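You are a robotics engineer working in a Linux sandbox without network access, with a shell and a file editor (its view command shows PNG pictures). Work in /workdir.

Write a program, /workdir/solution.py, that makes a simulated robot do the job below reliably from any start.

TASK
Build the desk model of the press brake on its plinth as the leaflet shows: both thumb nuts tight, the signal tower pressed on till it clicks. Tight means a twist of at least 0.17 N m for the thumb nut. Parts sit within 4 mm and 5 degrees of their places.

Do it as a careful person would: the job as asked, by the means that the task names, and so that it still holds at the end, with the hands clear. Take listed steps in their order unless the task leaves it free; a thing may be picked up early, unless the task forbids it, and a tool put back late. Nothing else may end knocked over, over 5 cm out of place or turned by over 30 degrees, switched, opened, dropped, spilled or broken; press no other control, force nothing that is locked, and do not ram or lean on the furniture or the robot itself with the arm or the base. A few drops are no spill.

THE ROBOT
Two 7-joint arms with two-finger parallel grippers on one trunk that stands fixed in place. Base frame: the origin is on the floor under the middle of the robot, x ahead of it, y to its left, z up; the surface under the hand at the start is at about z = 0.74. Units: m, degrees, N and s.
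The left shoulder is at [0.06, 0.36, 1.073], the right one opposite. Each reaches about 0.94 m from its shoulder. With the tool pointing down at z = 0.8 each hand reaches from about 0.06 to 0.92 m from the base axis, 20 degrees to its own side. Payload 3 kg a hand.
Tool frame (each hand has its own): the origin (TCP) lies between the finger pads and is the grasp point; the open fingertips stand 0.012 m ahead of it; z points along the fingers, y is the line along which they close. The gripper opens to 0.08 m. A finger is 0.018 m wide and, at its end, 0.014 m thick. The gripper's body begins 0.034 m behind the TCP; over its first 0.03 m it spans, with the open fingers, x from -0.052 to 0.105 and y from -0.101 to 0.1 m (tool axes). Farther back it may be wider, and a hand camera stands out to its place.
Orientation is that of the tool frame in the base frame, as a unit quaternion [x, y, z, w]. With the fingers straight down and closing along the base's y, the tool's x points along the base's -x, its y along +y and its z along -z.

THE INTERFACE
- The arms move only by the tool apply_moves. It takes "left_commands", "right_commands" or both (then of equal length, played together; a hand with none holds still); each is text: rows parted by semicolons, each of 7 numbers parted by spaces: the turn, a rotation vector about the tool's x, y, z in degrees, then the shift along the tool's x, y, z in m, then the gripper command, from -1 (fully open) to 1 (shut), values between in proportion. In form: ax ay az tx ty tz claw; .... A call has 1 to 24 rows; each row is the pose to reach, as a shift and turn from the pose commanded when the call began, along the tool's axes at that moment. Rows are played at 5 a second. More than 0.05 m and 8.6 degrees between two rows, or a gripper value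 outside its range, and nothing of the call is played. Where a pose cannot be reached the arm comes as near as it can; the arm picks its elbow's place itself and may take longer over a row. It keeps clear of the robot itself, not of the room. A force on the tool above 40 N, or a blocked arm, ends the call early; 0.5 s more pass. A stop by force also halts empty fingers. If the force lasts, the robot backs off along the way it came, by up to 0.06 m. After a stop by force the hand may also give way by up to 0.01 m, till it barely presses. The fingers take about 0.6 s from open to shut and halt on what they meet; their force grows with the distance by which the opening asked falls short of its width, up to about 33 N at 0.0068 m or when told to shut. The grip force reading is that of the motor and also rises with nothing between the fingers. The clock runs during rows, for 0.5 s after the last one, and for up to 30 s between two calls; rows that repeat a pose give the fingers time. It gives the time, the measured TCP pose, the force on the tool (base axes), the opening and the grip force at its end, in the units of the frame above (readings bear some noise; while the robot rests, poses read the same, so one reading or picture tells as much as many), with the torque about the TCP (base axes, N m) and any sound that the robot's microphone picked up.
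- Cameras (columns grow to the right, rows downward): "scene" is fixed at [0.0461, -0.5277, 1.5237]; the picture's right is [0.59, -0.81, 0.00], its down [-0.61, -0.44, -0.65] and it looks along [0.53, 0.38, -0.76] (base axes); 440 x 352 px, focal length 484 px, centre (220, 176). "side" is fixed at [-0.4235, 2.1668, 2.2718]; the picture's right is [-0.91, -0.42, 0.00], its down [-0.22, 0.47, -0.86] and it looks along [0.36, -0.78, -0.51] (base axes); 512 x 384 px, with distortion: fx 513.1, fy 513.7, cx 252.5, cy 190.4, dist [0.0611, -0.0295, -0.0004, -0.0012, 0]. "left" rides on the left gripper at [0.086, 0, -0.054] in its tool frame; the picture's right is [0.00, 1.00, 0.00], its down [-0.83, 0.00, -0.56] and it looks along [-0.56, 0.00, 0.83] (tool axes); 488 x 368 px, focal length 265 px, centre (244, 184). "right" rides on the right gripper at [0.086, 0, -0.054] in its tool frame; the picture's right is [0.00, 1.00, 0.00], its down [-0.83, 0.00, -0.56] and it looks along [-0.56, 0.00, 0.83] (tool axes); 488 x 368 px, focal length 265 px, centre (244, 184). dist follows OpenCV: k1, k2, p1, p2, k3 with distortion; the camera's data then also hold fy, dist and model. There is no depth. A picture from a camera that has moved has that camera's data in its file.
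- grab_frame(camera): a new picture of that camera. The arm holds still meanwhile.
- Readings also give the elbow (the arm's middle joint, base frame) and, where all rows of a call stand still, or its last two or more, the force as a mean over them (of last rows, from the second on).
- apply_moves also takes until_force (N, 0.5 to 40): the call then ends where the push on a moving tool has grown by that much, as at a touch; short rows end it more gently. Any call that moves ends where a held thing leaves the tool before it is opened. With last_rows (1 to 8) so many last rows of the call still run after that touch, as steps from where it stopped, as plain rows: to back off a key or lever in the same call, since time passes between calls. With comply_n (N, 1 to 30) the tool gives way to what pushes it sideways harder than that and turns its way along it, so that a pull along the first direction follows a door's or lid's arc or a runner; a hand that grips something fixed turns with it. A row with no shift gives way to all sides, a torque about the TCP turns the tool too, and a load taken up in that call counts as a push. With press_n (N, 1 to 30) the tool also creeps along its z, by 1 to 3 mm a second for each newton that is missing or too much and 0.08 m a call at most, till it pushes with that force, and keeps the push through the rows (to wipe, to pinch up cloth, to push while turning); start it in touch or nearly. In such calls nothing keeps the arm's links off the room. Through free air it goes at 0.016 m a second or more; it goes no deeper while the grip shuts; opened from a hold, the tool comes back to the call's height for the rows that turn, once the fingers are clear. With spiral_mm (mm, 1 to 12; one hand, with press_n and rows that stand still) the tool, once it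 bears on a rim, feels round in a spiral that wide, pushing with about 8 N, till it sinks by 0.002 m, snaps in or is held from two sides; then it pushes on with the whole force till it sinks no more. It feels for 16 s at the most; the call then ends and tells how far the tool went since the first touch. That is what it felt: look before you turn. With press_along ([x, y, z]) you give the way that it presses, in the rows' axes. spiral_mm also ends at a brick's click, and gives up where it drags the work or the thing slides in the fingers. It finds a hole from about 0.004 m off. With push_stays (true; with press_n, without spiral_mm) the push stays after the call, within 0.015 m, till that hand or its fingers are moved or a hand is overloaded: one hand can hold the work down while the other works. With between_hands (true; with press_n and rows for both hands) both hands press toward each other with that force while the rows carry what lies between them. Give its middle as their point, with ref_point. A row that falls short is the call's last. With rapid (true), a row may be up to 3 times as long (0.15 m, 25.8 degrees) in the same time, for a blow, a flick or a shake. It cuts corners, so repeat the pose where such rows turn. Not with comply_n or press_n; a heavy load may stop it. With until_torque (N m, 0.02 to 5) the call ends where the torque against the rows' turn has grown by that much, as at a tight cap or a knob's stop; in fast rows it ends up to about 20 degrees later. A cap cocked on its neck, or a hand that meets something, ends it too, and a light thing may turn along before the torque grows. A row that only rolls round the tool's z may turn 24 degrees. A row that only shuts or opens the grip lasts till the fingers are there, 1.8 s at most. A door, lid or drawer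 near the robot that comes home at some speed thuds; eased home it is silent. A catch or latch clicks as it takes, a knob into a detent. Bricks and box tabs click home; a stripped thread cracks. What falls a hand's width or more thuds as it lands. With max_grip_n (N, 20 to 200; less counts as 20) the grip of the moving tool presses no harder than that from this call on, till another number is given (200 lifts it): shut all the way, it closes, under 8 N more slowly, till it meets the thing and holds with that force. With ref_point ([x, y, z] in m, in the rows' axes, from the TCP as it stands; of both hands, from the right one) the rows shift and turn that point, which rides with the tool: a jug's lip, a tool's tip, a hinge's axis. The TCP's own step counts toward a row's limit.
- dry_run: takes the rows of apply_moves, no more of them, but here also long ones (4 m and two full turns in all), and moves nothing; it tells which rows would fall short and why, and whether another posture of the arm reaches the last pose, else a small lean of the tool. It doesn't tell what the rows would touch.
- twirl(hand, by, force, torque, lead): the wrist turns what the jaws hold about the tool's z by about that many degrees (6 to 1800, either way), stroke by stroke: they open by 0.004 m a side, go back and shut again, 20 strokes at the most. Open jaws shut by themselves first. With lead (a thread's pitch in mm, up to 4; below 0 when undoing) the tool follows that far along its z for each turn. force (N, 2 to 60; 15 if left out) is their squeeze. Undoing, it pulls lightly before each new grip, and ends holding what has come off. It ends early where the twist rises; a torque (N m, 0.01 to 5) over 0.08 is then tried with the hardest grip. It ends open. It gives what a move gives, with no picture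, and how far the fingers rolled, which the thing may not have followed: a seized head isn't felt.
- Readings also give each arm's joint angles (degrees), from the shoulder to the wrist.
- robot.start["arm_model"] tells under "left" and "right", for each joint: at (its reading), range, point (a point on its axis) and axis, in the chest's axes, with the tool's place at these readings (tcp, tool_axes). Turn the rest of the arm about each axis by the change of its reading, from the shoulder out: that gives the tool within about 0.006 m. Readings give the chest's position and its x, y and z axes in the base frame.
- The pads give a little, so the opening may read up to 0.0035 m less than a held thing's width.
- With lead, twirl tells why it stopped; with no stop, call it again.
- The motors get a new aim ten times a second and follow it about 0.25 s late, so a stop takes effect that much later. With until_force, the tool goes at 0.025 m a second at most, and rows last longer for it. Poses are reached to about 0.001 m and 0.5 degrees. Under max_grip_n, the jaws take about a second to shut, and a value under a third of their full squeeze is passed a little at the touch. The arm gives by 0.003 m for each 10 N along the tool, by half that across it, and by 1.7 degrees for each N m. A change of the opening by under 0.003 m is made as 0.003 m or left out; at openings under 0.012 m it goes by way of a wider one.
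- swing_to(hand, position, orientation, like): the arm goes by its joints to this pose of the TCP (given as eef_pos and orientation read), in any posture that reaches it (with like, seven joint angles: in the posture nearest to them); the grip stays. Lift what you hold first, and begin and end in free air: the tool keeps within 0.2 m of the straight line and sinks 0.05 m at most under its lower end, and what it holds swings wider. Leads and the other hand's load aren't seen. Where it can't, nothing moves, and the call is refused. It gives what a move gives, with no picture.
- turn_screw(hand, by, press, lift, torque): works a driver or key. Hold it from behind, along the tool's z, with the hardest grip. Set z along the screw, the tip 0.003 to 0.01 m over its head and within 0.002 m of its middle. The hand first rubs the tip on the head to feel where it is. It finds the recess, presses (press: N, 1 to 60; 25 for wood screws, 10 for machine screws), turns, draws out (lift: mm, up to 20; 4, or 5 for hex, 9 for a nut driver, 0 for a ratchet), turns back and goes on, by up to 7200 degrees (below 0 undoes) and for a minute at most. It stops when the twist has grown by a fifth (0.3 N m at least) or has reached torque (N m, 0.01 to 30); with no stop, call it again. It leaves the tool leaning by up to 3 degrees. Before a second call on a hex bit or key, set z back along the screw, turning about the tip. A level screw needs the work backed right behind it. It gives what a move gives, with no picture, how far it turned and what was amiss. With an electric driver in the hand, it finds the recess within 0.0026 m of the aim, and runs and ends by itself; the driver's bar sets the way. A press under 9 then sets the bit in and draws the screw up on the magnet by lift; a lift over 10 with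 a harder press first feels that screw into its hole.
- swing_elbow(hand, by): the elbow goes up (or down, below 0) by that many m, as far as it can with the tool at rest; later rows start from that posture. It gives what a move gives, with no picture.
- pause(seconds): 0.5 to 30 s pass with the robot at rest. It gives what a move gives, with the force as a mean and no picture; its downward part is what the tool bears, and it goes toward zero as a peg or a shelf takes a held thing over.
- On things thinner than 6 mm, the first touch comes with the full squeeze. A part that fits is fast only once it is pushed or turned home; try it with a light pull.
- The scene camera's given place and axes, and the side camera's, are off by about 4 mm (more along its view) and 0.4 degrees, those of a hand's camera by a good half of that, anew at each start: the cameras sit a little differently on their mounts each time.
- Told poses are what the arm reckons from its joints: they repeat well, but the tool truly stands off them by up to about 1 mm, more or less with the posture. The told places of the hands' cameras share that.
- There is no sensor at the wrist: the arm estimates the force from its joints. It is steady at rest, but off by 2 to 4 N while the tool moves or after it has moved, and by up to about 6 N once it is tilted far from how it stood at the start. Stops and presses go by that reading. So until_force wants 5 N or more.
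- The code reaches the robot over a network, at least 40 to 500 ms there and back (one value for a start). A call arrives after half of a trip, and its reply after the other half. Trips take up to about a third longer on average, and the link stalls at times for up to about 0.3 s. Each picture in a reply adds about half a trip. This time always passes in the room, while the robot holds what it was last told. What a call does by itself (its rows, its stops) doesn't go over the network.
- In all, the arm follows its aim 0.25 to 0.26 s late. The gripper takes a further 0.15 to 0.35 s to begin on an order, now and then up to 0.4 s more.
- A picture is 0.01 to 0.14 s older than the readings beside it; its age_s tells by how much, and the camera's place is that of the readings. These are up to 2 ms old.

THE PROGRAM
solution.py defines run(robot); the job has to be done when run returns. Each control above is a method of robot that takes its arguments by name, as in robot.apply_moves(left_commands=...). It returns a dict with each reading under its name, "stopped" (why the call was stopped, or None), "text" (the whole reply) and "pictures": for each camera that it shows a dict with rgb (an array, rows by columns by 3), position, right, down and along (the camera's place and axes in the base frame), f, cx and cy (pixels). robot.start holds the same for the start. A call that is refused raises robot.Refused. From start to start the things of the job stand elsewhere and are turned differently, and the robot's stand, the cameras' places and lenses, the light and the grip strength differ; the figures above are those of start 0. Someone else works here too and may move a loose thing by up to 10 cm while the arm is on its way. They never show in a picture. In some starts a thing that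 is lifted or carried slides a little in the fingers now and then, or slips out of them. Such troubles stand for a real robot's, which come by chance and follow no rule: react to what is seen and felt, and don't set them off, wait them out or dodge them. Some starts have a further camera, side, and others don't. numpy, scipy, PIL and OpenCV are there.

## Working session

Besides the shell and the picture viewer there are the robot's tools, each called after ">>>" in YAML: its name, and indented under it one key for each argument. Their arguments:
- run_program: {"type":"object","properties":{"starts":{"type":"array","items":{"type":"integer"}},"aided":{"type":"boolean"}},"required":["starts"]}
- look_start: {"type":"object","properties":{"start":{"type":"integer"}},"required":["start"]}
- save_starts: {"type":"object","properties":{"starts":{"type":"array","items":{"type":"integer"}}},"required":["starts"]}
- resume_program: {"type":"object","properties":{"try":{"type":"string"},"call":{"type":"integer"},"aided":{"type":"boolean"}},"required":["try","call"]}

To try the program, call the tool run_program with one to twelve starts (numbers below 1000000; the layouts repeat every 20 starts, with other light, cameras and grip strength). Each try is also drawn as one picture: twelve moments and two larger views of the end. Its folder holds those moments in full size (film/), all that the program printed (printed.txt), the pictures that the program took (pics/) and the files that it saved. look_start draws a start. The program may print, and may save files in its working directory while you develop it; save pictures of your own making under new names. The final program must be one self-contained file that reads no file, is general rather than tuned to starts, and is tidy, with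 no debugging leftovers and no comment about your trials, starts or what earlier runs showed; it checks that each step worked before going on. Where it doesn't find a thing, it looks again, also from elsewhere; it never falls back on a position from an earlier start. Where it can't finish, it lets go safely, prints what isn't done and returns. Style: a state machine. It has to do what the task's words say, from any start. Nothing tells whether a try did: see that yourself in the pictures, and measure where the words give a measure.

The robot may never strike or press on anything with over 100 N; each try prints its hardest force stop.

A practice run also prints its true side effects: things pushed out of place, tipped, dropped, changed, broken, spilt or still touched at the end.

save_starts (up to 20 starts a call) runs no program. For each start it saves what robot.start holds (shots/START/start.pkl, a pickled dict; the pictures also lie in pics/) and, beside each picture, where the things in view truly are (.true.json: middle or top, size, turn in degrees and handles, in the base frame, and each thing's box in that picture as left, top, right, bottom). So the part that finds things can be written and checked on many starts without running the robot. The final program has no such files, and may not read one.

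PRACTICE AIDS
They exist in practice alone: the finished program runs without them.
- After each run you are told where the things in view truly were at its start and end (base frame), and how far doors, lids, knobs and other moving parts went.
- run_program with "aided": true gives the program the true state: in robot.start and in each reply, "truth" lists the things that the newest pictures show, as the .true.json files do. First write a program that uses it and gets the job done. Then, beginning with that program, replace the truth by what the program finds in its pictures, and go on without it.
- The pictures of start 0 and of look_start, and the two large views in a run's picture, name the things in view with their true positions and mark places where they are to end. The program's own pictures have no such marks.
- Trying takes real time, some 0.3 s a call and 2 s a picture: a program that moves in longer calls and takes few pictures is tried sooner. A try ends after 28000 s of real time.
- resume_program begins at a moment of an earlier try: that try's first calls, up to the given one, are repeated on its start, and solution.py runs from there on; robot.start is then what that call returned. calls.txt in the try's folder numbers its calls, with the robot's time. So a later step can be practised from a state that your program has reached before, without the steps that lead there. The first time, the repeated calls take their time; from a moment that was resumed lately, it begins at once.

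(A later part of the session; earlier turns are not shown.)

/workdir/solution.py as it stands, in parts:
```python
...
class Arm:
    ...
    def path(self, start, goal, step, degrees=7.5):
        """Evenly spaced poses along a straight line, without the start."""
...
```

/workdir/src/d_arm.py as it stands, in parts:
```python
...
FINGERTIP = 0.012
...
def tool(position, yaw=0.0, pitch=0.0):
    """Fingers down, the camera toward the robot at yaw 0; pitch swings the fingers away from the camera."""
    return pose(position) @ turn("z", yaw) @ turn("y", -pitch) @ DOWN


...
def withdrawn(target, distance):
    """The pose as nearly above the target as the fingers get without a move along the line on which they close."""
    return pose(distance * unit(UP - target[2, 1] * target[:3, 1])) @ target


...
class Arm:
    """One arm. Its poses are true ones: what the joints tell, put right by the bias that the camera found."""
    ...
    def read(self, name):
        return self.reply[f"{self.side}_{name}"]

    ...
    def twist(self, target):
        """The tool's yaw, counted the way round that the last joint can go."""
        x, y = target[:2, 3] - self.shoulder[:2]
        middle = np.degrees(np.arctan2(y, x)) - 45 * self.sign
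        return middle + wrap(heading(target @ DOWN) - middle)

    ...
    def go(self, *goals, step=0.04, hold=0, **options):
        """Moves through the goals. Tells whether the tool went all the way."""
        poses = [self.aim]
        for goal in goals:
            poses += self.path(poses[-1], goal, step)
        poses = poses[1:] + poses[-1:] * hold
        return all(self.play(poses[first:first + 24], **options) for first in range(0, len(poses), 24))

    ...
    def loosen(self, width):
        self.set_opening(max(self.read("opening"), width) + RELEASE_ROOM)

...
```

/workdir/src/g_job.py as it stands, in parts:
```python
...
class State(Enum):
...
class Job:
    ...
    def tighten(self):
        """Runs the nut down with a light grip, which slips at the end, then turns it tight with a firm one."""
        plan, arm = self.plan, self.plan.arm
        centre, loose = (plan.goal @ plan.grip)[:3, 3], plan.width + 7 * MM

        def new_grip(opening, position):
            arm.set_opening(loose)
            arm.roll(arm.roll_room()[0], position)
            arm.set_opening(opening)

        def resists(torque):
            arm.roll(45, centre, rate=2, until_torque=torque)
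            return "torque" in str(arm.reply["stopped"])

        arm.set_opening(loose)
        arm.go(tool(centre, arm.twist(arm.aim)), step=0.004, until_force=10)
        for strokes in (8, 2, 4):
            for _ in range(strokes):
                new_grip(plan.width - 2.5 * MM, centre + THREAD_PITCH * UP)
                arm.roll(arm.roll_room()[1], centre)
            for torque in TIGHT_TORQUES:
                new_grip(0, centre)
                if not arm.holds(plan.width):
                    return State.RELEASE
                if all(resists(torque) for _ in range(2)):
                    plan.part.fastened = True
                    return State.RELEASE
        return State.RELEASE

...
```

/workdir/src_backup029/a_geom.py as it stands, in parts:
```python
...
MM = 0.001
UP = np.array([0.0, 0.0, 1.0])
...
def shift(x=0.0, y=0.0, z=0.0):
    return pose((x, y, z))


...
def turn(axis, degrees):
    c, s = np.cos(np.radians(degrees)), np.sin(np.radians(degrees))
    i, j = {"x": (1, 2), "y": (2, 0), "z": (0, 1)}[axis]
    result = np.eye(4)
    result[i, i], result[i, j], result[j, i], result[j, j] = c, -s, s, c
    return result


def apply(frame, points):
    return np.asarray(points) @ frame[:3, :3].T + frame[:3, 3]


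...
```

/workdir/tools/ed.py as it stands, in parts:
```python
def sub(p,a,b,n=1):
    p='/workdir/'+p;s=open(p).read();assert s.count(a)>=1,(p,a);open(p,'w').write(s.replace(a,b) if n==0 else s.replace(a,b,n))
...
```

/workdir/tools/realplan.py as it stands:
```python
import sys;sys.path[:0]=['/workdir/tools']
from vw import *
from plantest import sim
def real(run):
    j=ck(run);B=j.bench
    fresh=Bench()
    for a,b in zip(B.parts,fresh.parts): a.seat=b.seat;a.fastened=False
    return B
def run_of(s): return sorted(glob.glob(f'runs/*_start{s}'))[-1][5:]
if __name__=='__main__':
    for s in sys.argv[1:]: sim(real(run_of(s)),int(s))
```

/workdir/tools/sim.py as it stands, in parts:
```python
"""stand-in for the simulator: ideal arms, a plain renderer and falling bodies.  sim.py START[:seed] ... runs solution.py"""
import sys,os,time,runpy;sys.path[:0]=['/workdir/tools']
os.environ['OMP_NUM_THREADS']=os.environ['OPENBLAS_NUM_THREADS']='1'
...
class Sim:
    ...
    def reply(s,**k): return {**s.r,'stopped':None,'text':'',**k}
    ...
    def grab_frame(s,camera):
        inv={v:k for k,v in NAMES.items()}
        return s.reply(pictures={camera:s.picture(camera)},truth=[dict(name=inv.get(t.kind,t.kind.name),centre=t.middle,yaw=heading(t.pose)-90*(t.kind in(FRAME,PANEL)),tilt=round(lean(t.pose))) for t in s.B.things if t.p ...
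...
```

```bash
cd /workdir && cat src/a_geom.py src/b_models.py src/d_arm.py > solution.py && cat >> solution.py <<'E'


def show(robot, arm, tag):
    print(tag, *[f"{k} {arm.read(k)}" for k in ("eef_pos", "force", "opening", "grip_force")], arm.reply["clock"], arm.reply["stopped"], arm.reply.get("heard"))
    r = robot.grab_frame(camera="left")
    print("   ", [(t["name"][-5:], t["centre"], t["yaw"], t["tilt"]) for t in r.get("truth", []) if t["name"] in ("thumb nut", "side frame", "top cover") and t["centre"][2] > .75])


def run(robot):
    arm = Arm(robot, "left")
    arm.asked_opening = 0
    above = withdrawn(arm.aim, 0.045)
    arm.go(above, step=0.01)
    plinth = shift(0.63, -0.026, 0.758) @ turn("z", 173)
    top = tool(apply(plinth, np.array([-46, 10, 130]) * MM) + FINGERTIP * UP, arm.twist(arm.aim))
    arm.go(top, step=0.002, until_force=6)
    show(robot, arm, "touch")
    arm.go(hold=12, press_n=12)
    show(robot, arm, "press")
    arm.go(hold=12, press_n=20)
    show(robot, arm, "press")
    arm.go(above, step=0.01)
    arm.loosen(0.024)
    show(robot, arm, "open")
E
cat dev/hooks.py
```

```text
# ================================================================ development hooks
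import pickle as _pk, time as _time, sys as _sys, types as _types, copy as _copy, io as _io, base64 as _b64, zlib as _zl
cv2.setNumThreads(1)
np.set_printoptions(precision=2, suppress=True, linewidth=200)
_LOG = open('log.txt', 'w'); _D = _types.SimpleNamespace(n=0, job=None, views=0, truth=None, clock=0, depth=0, state=None)
_K = np.array([1e3, 1e3, 1e3, 57.3, 57.3, 57.3])
def _log(*a): print(*a, file=_LOG, flush=True)
class _P(_pk.Pickler):
    def persistent_id(s, o):
        if isinstance(o, _Spy): return ('robot', '')
        if isinstance(o, Kind): return ('g', [k for k, v in _G.items() if v is o][0])
        if isinstance(o, Enum): return (type(o).__name__, o.name)
        if isinstance(o, type) and _G.get(o.__name__) is o: return ('g', o.__name__)
class _U(_pk.Unpickler):
    def persistent_load(s, p): return _D.robot if p[0] == 'robot' else _G[p[1]] if p[0] == 'g' else _G[p[0]][p[1]]
_G = globals()
def _dumps(o):
    b = _io.BytesIO(); _P(b).dump(o); return b.getvalue()
class _Spy:
    def __init__(s, r): s.r = r; s.start = r.start; s.Refused = r.Refused
    def __getattr__(s, name):
        def call(**k):
            _D.n += 1
            try: r = getattr(s.r, name)(**k)
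            except s.Refused as e: _log('   REFUSED', name, e); raise
            _D.truth = r.pop('truth', None) or _D.truth
            if name == 'grab_frame':
                _D.views += 1
                with open('views.pkl', 'ab') as f: _pk.dump(dict(pic=r['pictures'][k['camera']], side=k['camera'], job=_dumps(_D.job), truth=_D.truth, state=_D.state, n=_D.views), f)
                _log('   #%d view %d %s' % (_D.n, _D.views, k['camera'])); return r
            side = k.get('hand') or ('left' if 'left_commands' in k else 'right'); _D.clock = r.get('clock', _D.clock)
            ex = [l[:400] for l in r['text'].split('\n') if not l.startswith(('left_', 'right_', 'left joints', 'right joints', 'chest', 'clock', 'stops so'))]
            if name == 'dry_run': _log('   dry', ex); return r
            _log('   #%d %.0fs %s' % (_D.n, _D.clock, side[0]), {a: b for a, b in k.items() if 'commands' not in a and a != 'hand'} or '', np.array(r[side + '_eef_pos']) * 1e3, 'F', np.array(r[side + '_force']), 'Mz', r[side + '_moment'][2], 'o %.1f g %.0f' % (r[side + '_opening'] * 1e3, r[side + '_grip_force']), *ex)
            return r
        return call
def _truth_err(t):
    if not _D.truth or t.pose is None: return ''
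    c = [u for u in _D.truth if u['name'].endswith(t.kind.name)]
    if not c: return ''
    u = min(c, key=lambda u: np.linalg.norm(u['centre'] - t.middle))
    return 'truth-est %s yaw %.0f tilt %s' % (t.pose[:3, :3].T @ (u['centre'] - t.middle) * 1e3, wrap(u['yaw'] + 90 * (t.kind in (FRAME, PANEL)) - heading(t.pose), t.kind.symmetry or .01), u['tilt'])
_align = align
def align(things, views, world, bounds, *a, **k):
    p = things[0].pose; r = _align(things, views, world, bounds, *a, **k)
    if not _D.depth: _log('     align', things[0].kind.name, len(things), offset(inverse(p) @ things[0].pose) * _K, 'e %.2f c %.2f' % (edge_match(things, views, world), colour_match(things, views, world)), _truth_err(things[0]))
    return r
def _quiet(f, say):
    def g(*a, **k):
        _D.depth += 1; t = _time.process_time(); r = f(*a, **k); _D.depth -= 1; _log('    ', say(r, *a), '%.1fs' % (_time.process_time() - t)); return r
    return g
Bench.search = _quiet(Bench.search, lambda r, b, t, v, *a: 'search %s %s' % (t.kind.name, (t.middle, round(heading(t.pose)), t.pose[2, :3], round(b.match(b.group(t), v), 2), _truth_err(t)) if r else None))
calibrate = _quiet(calibrate, lambda r, arms, *a: 'calibrate %s %s' % (r, [str(np.r_[offset(x.mount) * _K, x.bias * 1e3]) for x in arms]))
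_play = Arm.play
def _play2(s, poses, **k):
    r = _play(s, poses, **k); _log('        err', (s.pose - poses[-1])[:3, 3] * 1e3, 'q', np.round(s.read('joint angles')).astype(int), 'elb', np.array(s.read('elbow')), '' if r else 'NOT ARRIVED'); return r
Arm.play = _play2
def _wrap(name):
    f = getattr(Job, name)
    def g(s):
        _D.job = s; _D.state = name; p = s.plan
        if name == 'choose' and _STOP(s): name2 = 'finish'; _log('STOP'); open('ck_%d.pkl' % _D.n, 'wb').write(_dumps(s)); return State.FINISH
        if name in ('choose', 'aim', 'finish', 'tighten', 'press', 'search'): open('ck_%d.pkl' % _D.n, 'wb').write(_dumps(s))
        d = ''
        if name == 'approach': d = '%s %s %s cost %.1f pitch %.0f grip %s w %.0f up %s' % (p.purpose.name, p.part.kind.name, p.arm.side, p.cost, lean(p.start @ p.reach @ DOWN), p.grip[:3, 3] * 1e3, p.width * 1e3, p.start[2, :3])
        elif name == 'search': d = s.sought.kind.name
        elif p and name != 'choose': d = p.part.kind.name
        _log(name.upper(), d, '@%d t=%.0f cpu=%.0f' % (_D.n, _D.clock, _time.process_time()))
        return f(s)
    setattr(Job, name, g)
for _s in State:
    if _s.name != 'DONE': _wrap(_s.name.lower())
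_STOP = lambda job: False
_CK = None
def run(robot):
    _D.robot = r = _Spy(robot)
    if _CK:
        _D.n = _CK[0]; job = _U(_io.BytesIO(_zl.decompress(_b64.b64decode(_CK[1])))).load(); state = State[_CK[2]]
        for k, v in vars(Job(r)).items(): vars(job).setdefault(k, v)
    else: job, state = Job(r), State.SURVEY
    job.run(state)
```

>>> resume_program:
  try: "029_start282"
  call: 277
  aided: true

```text
start 282: the program ran to its end; ended at 670 s after 10 calls; force stops 0; side effects: none; picture: runs/034_start282/film.png
truly, at the start (base frame, m): model plinth middle [0.63, -0.026, 0.749], turned 173.0 degrees; model bed middle [0.727, 0.289, 0.772], turned -96.0 degrees; model die middle [0.564, 0.247, 0.748], turned 16.0 degrees; model back gauge middle [0.671, 0.295, 0.774], turned -96.0 degrees; side frame middle [0.726, -0.173, 0.815], turned -90.0 degrees; side frame middle [0.726, -0.223, 0.815], turned -90.0 degrees; tie bar middle [0.777, 0.283, 0.762], turned -96.0 degrees; model ram middle [0.826, 0.278, 0.775], turned -96.0 degrees; drive housing middle [0.611, -0.19, 0.76], turned 116.0 degrees; drive housing middle [0.535, -0.191, 0.76], turned -97.0 degrees; top cover middle [0.558, -0.282, 0.754], turned 175.0 degrees; fence post middle [0.703, -0.312, 0.796], turned -90.0 degrees; fence post middle [0.767, -0.312, 0.796], turned -90.0 degrees; fence panel middle [0.735, -0.27, 0.781], turned -90.0 degrees; thumb nut middle [0.532, -0.141, 0.747], turned 108.0 degrees; thumb nut middle [0.889, -0.307, 0.747], turned -166.0 degrees
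truly, at the end (base frame, m): model plinth middle [0.63, -0.026, 0.749], turned 173.0 degrees; model bed middle [0.619, 0.009, 0.773], turned 173.0 degrees; model die middle [0.619, 0.011, 0.794], turned -7.0 degrees; model back gauge middle [0.614, -0.028, 0.774], turned 173.0 degrees; side frame middle [0.679, -0.031, 0.819], turned 173.0 degrees; side frame middle [0.556, -0.017, 0.819], turned 173.0 degrees; tie bar middle [0.615, -0.056, 0.866], turned 174.0 degrees; model ram middle [0.624, 0.018, 0.845], turned 174.0 degrees; drive housing middle [0.665, 0.02, 0.856], turned 174.0 degrees; drive housing middle [0.584, 0.029, 0.856], turned 174.0 degrees; top cover middle [0.621, -0.018, 0.896], turned 174.0 degrees; fence post middle [0.703, -0.312, 0.796], turned -90.0 degrees; fence post middle [0.767, -0.312, 0.796], turned -90.0 degrees; fence panel middle [0.735, -0.27, 0.781], turned -90.0 degrees; thumb nut middle [0.532, -0.141, 0.747], turned 108.0 degrees; thumb nut middle [0.66, 0.008, 0.881], turned -21.0 degrees
touch eef_pos [0.6757, -0.0402, 0.9004] force [-1.5, 1.1, 3.1] opening 0.0 grip_force 35.0 660.7 None None
    [('frame', [0.68, -0.03, 0.82], 173.0, 9), ('frame', [0.557, -0.016, 0.82], 173.0, 8), ('cover', [0.623, -0.015, 0.897], 174.0, 8), ('b nut', [0.661, 0.011, 0.881], -21.0, 155)]
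press eef_pos [0.6762, -0.043, 0.8984] force [-3.0, -4.6, 11.7] opening 0.0 grip_force 34.2 663.9 None None
    [('frame', [0.68, -0.031, 0.819], 173.0, 8), ('frame', [0.557, -0.016, 0.819], 173.0, 8), ('cover', [0.624, -0.018, 0.896], 174.0, 6), ('b nut', [0.662, 0.009, 0.881], -21.0, 152)]
press eef_pos [0.6758, -0.0453, 0.8971] force [-2.2, -7.0, 19.7] opening 0.0 grip_force 34.7 667.1 None None
    [('frame', [0.68, -0.033, 0.818], 173.0, 7), ('frame', [0.557, -0.018, 0.819], 173.0, 7), ('cover', [0.624, -0.021, 0.896], 173.0, 5), ('b nut', [0.661, 0.006, 0.881], -21.0, 152)]
open eef_pos [0.6729, -0.0396, 0.9321] force [-0.6, 2.3, -1.5] opening 0.0299 grip_force 0.2 670.3 None None
    [('frame', [0.679, -0.031, 0.819], 173.0, 7), ('frame', [0.556, -0.017, 0.819], 173.0, 6), ('cover', [0.621, -0.018, 0.896], 174.0, 7), ('b nut', [0.66, 0.008, 0.881], -21.0, 152)]
```

```bash
cd /workdir && cp solution_029.py solution.py
```

```text
(no output)
```

```bash
cd /workdir && python - <<'E'
import glob,re
n=0
for f in sorted(glob.glob('runs/0[12]*/log.txt')):
    L=open(f).read().split('\n')
    for i,l in enumerate(L):
        if l.startswith('TIGHTEN'):
            for j in range(i+1,i+6):
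                if "'until_force': 10" in L[j]:
                    n+=1
                    if 'NOT ARR' in L[j+1] or 'stopped' in L[j]: print(f[5:18],L[j][:110],L[j+1][:40])
print(n)
# openings during start_thread
import numpy as np
o=[]
for f in sorted(glob.glob('runs/0[12]*/log.txt')):
    for seg in open(f).read().split('\nSTART_THREAD')[1:]:
        seg=re.split(r'\n[A-Z]{3}',seg)[0];v=[float(x) for x in re.findall(r' o ([\d.]+) g',seg) if float(x)<40];o+=v
        if v and (min(v)<21 or max(v)>25.5): print(f,v)
print(len(o),np.percentile(o,[0,1,50,99,100]))
E
```

```text
91
313 [22.4 22.4 22.8 23.3 23.4]
```

```bash
cd /workdir && python - <<'E'
import sys;sys.path[:0]=['/workdir/tools']
from ed import *
sub('src/g_job.py','''        arm.go(tool(centre, arm.twist(arm.aim)), step=0.004, until_force=10)
        for strokes''','''        if not arm.go(tool(centre, arm.twist(arm.aim)), step=0.004, until_force=10):
            return State.RELEASE
        for strokes''')
E
rm -rf src_backup035 && cp -r src src_backup035 && python build.py final && cp solution.py solution_035.py && md5sum solution.py && awk 'length>120' solution.py | wc -l && diff solution_029.py solution.py; sed -n 1,60p tools/sim.py | cut -c1-200
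```

```text
2155 lines
49919bacd25276ed8ffbb4f4b6b68874  solution.py
0
1046a1047,1050
>     @property
>     def shut_on_nothing(self):
>         return self.read("opening") <= 1.2 * MM
> 
1048c1052
<         return max(1.2 * MM, width - 3.6 * MM) < self.read("opening") < width + 2.2 * MM
---
>         return not self.shut_on_nothing and width - 3.6 * MM < self.read("opening") < width + 2.2 * MM
1806,1808c1810,1817
<         self.plan.arm.loosen(self.plan.width)
<         self.in_hand = None
<         self.back_off()
---
>         """Opens the fingers and backs off. Empty fingers open only once they are clear of what is beside them."""
>         arm, self.in_hand = self.plan.arm, None
>         if arm.shut_on_nothing:
>             self.back_off()
>             arm.loosen(self.plan.width)
>         else:
>             arm.loosen(self.plan.width)
>             self.back_off()
2058a2068,2069
>             if not arm.holds(plan.width):
>                 return State.RELEASE
2076c2087,2088
<         arm.go(tool(centre, arm.twist(arm.aim)), step=0.004, until_force=10)
---
>         if not arm.go(tool(centre, arm.twist(arm.aim)), step=0.004, until_force=10):
>             return State.RELEASE
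"""stand-in for the simulator: ideal arms, a plain renderer and falling bodies.  sim.py START[:seed] ... runs solution.py"""
import sys,os,time,runpy;sys.path[:0]=['/workdir/tools']
os.environ['OMP_NUM_THREADS']=os.environ['OPENBLAS_NUM_THREADS']='1'
from realplan import *
from scipy import ndimage
cv2.setNumThreads(1)
RGB=dict(wood=(190,156,114),light=(215,217,217),grey=(140,142,142),dark=(48,49,49),teal=(45,90,98),green=(60,150,70),red=(210,90,30),yellow=(220,180,40),cream=(215,208,178))
DRAW={}
def render(cam,solids,table,rng,f=265.,S=2):
    W,H=488*S,368*S;u,v=np.meshgrid(np.float32((np.arange(W)+.5)/S-244)/f,np.float32((np.arange(H)+.5)/S-184)/f)
    z=np.full((H,W),9,np.float32);im=np.full((H,W,3),90,np.uint8);ci=inverse(cam);L=ci[:3,:3]@unit(np.array([-.4,.25,.9]))
    def face(loops,col):
        P=loops[0]
        n=np.cross(P-P[0],np.roll(P,-1,0)-P[0]).sum(0);n=unit(n);d=n@P[0]
        if d>0:n,d=-n,-d
        if P[:,2].max()<.01:return
        if P[:,2].min()<.01:
            Q=[]
            for a,b in zip(P,np.roll(P,-1,0)):
                if a[2]>=.01:Q.append(a)
                if (a[2]>=.01)!=(b[2]>=.01):Q.append(a+(b-a)*(.01-a[2])/(b[2]-a[2]))
            loops=[np.array(Q)]
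        U=[(l[:,:2]/l[:,2:]*f+(244,184))*S-.5 for l in loops]
        a=np.clip(np.floor(U[0].min(0)),0,(W,H)).astype(int);b=np.clip(np.ceil(U[0].max(0))+1,0,(W,H)).astype(int)
        if (b<=a).any():return
        m=np.zeros((b-a)[::-1],np.uint8);cv2.fillPoly(m,[np.round((x-a)*16).astype(np.int32) for x in U],1,shift=4);s=np.s_[a[1]:b[1],a[0]:b[0]]
        dep=np.clip(d/(n[0]*u[s]+n[1]*v[s]+n[2]-1e-12),P[:,2].min(),P[:,2].max());m=(m>0)&(dep<z[s]);z[s][m]=dep[m];im[s][m]=np.array(col)*(.72+.3*(n@L))
    (x0,y0),(x1,y1)=table
    face([apply(ci,[(x0,y0,TABLE_Z),(x1,y0,TABLE_Z),(x1,y1,TABLE_Z),(x0,y1,TABLE_Z)])],RGB['wood'])
    for T,prisms in solids:
        M=ci@T
        for p in prisms:
            col=RGB.get(p.colour,(110,111,111));lo=[apply(M,p.lift(l,p.low)) for l in p.loops];hi=[apply(M,p.lift(l,p.high)) for l in p.loops]
            c=np.vstack([lo[0],hi[0]])
            if any((s*c[:,i]*f>c[:,2]*w).all() for i,w in((0,244),(1,184)) for s in(1,-1)):continue
            face(lo,col);face(hi,col)
            for A,B in zip(lo,hi):
                for i in range(len(A)):face([np.array([A[i-1],A[i],B[i],B[i-1]])],col)
    im=cv2.GaussianBlur(cv2.resize(im,(488,368),interpolation=cv2.INTER_AREA).astype(np.float32),(0,0),.6)
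    return np.clip(im+rng.normal(0,1.5,im.shape),0,255).astype(np.uint8)
_SDF={}
def sdf(kind):
    if kind not in _SDF:
        h=.001 if kind.size<.3 else .004;lo=kind.corners.min(0)-4*h;n=(np.ptp(kind.corners,axis=0)/h+9).astype(int);ax=[lo[i]+h*np.arange(n[i]) for i in range(3)];D=np.full(n,1.,np.float32)
        for p in kind.prisms:
            a,b,c=p.order;F=np.stack(np.meshgrid(ax[a],ax[b],indexing='ij'),-1).reshape(-1,2);rel=F[:,None]-p.starts
            t=np.clip((rel*p.sides).sum(2)/(p.sides**2).sum(1),0,1);d2=(np.linalg.norm(rel-t[...,None]*p.sides,axis=2).min(1)*np.where(p.encloses(F),-1,1)).reshape(n[a],n[b])
            D=np.minimum(D,np.maximum(d2[:,:,None],np.maximum(p.low-ax[c],ax[c]-p.high)).transpose(np.argsort(p.order)))
        G=unit(np.stack(np.gradient(D),-1));pts=np.vstack([kind.corners]+[p.edges(np.ones(3),.002 if kind.size<.3 else .006)[0] for p in kind.prisms]+([p.faces(.004)[0] for p in kind.prisms] if not ki
        _SDF[kind]=lo,h,n,D,G,pts
    return _SDF[kind]
def inside(kind,P):
    lo,h,n,D,G,_=sdf(kind);I=np.round((P-lo)/h).astype(int);k=np.flatnonzero(((I>=0)&(I<n)).all(1));I=I[k];g=G[tuple(I.T)];d=D[tuple(I.T)]+((P[k]-lo-I*h)*g).sum(1);m=d<0
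    return k[m],-d[m],g[m]
def fall(part,world,v=(0,0,0),w=(0,0,0),T=2.):
    k=part.kind;A=np.linalg.norm(k.normals,axis=1);com=A@k.patches/A.sum();r=k.patches-com;I=(np.eye(3)*(A@(r**2).sum(1))-(r*A[:,None]).T@r)/A.sum();Ii=inverse(I)
    pts=sdf(k)[5]-com;R=part.pose[:3,:3].copy();x=apply(part.pose,com);v=np.array(v,float);w=np.array(w,float);t=0;still=0
    others=[(o,apply(o.pose,sdf(o.kind)[5])) for o in world if o is not part and o.pose is not None];others=[(o,c,c.min(0),c.max(0)) for o,c in others]
    while t<T and still<.12:
        sp=np.linalg.norm(v)+np.linalg.norm(w)*k.size/2;dt=min(.004,.0007/(sp+1e-6));t+=dt;still=still+dt if sp<.012 else 0
```

```bash
cd /workdir && OMP_NUM_THREADS=1 SOL=/workdir/solution.py timeout 560 python tools/sim.py 161 2>&1 | tail -4 | cut -c1-300; cat > tools/ends.py <<'E'
"""last two pictures (final inspection) of each run"""
import cv2,glob,sys,numpy as np
ims=[]
for d in sorted(glob.glob(f'/workdir/runs/{sys.argv[1]}_*')):
    fs=sorted(glob.glob(d+'/pics/*.png'),key=lambda f:int(f.split('/')[-1].split('_')[0]))
    im=cv2.imread(fs[-int(sys.argv[2])]);im=(255*np.clip(im/np.percentile(im,99.5),0,1)**.7).astype(np.uint8)[:300,44:444];im=im.copy();cv2.putText(im,d[-3:],(5,22),0,.7,(0,0,255),2);ims.append(im)
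while len(ims)%4: ims.append(ims[0]*0)
cv2.imwrite('/workdir/view/v.png',np.vstack([np.hstack(ims[i:i+4]) for i in range(0,len(ims),4)]))
E
python tools/ends.py 029 1
```

```text
The model is built.
161 unfitted: [] clock 948 cpu 126
```

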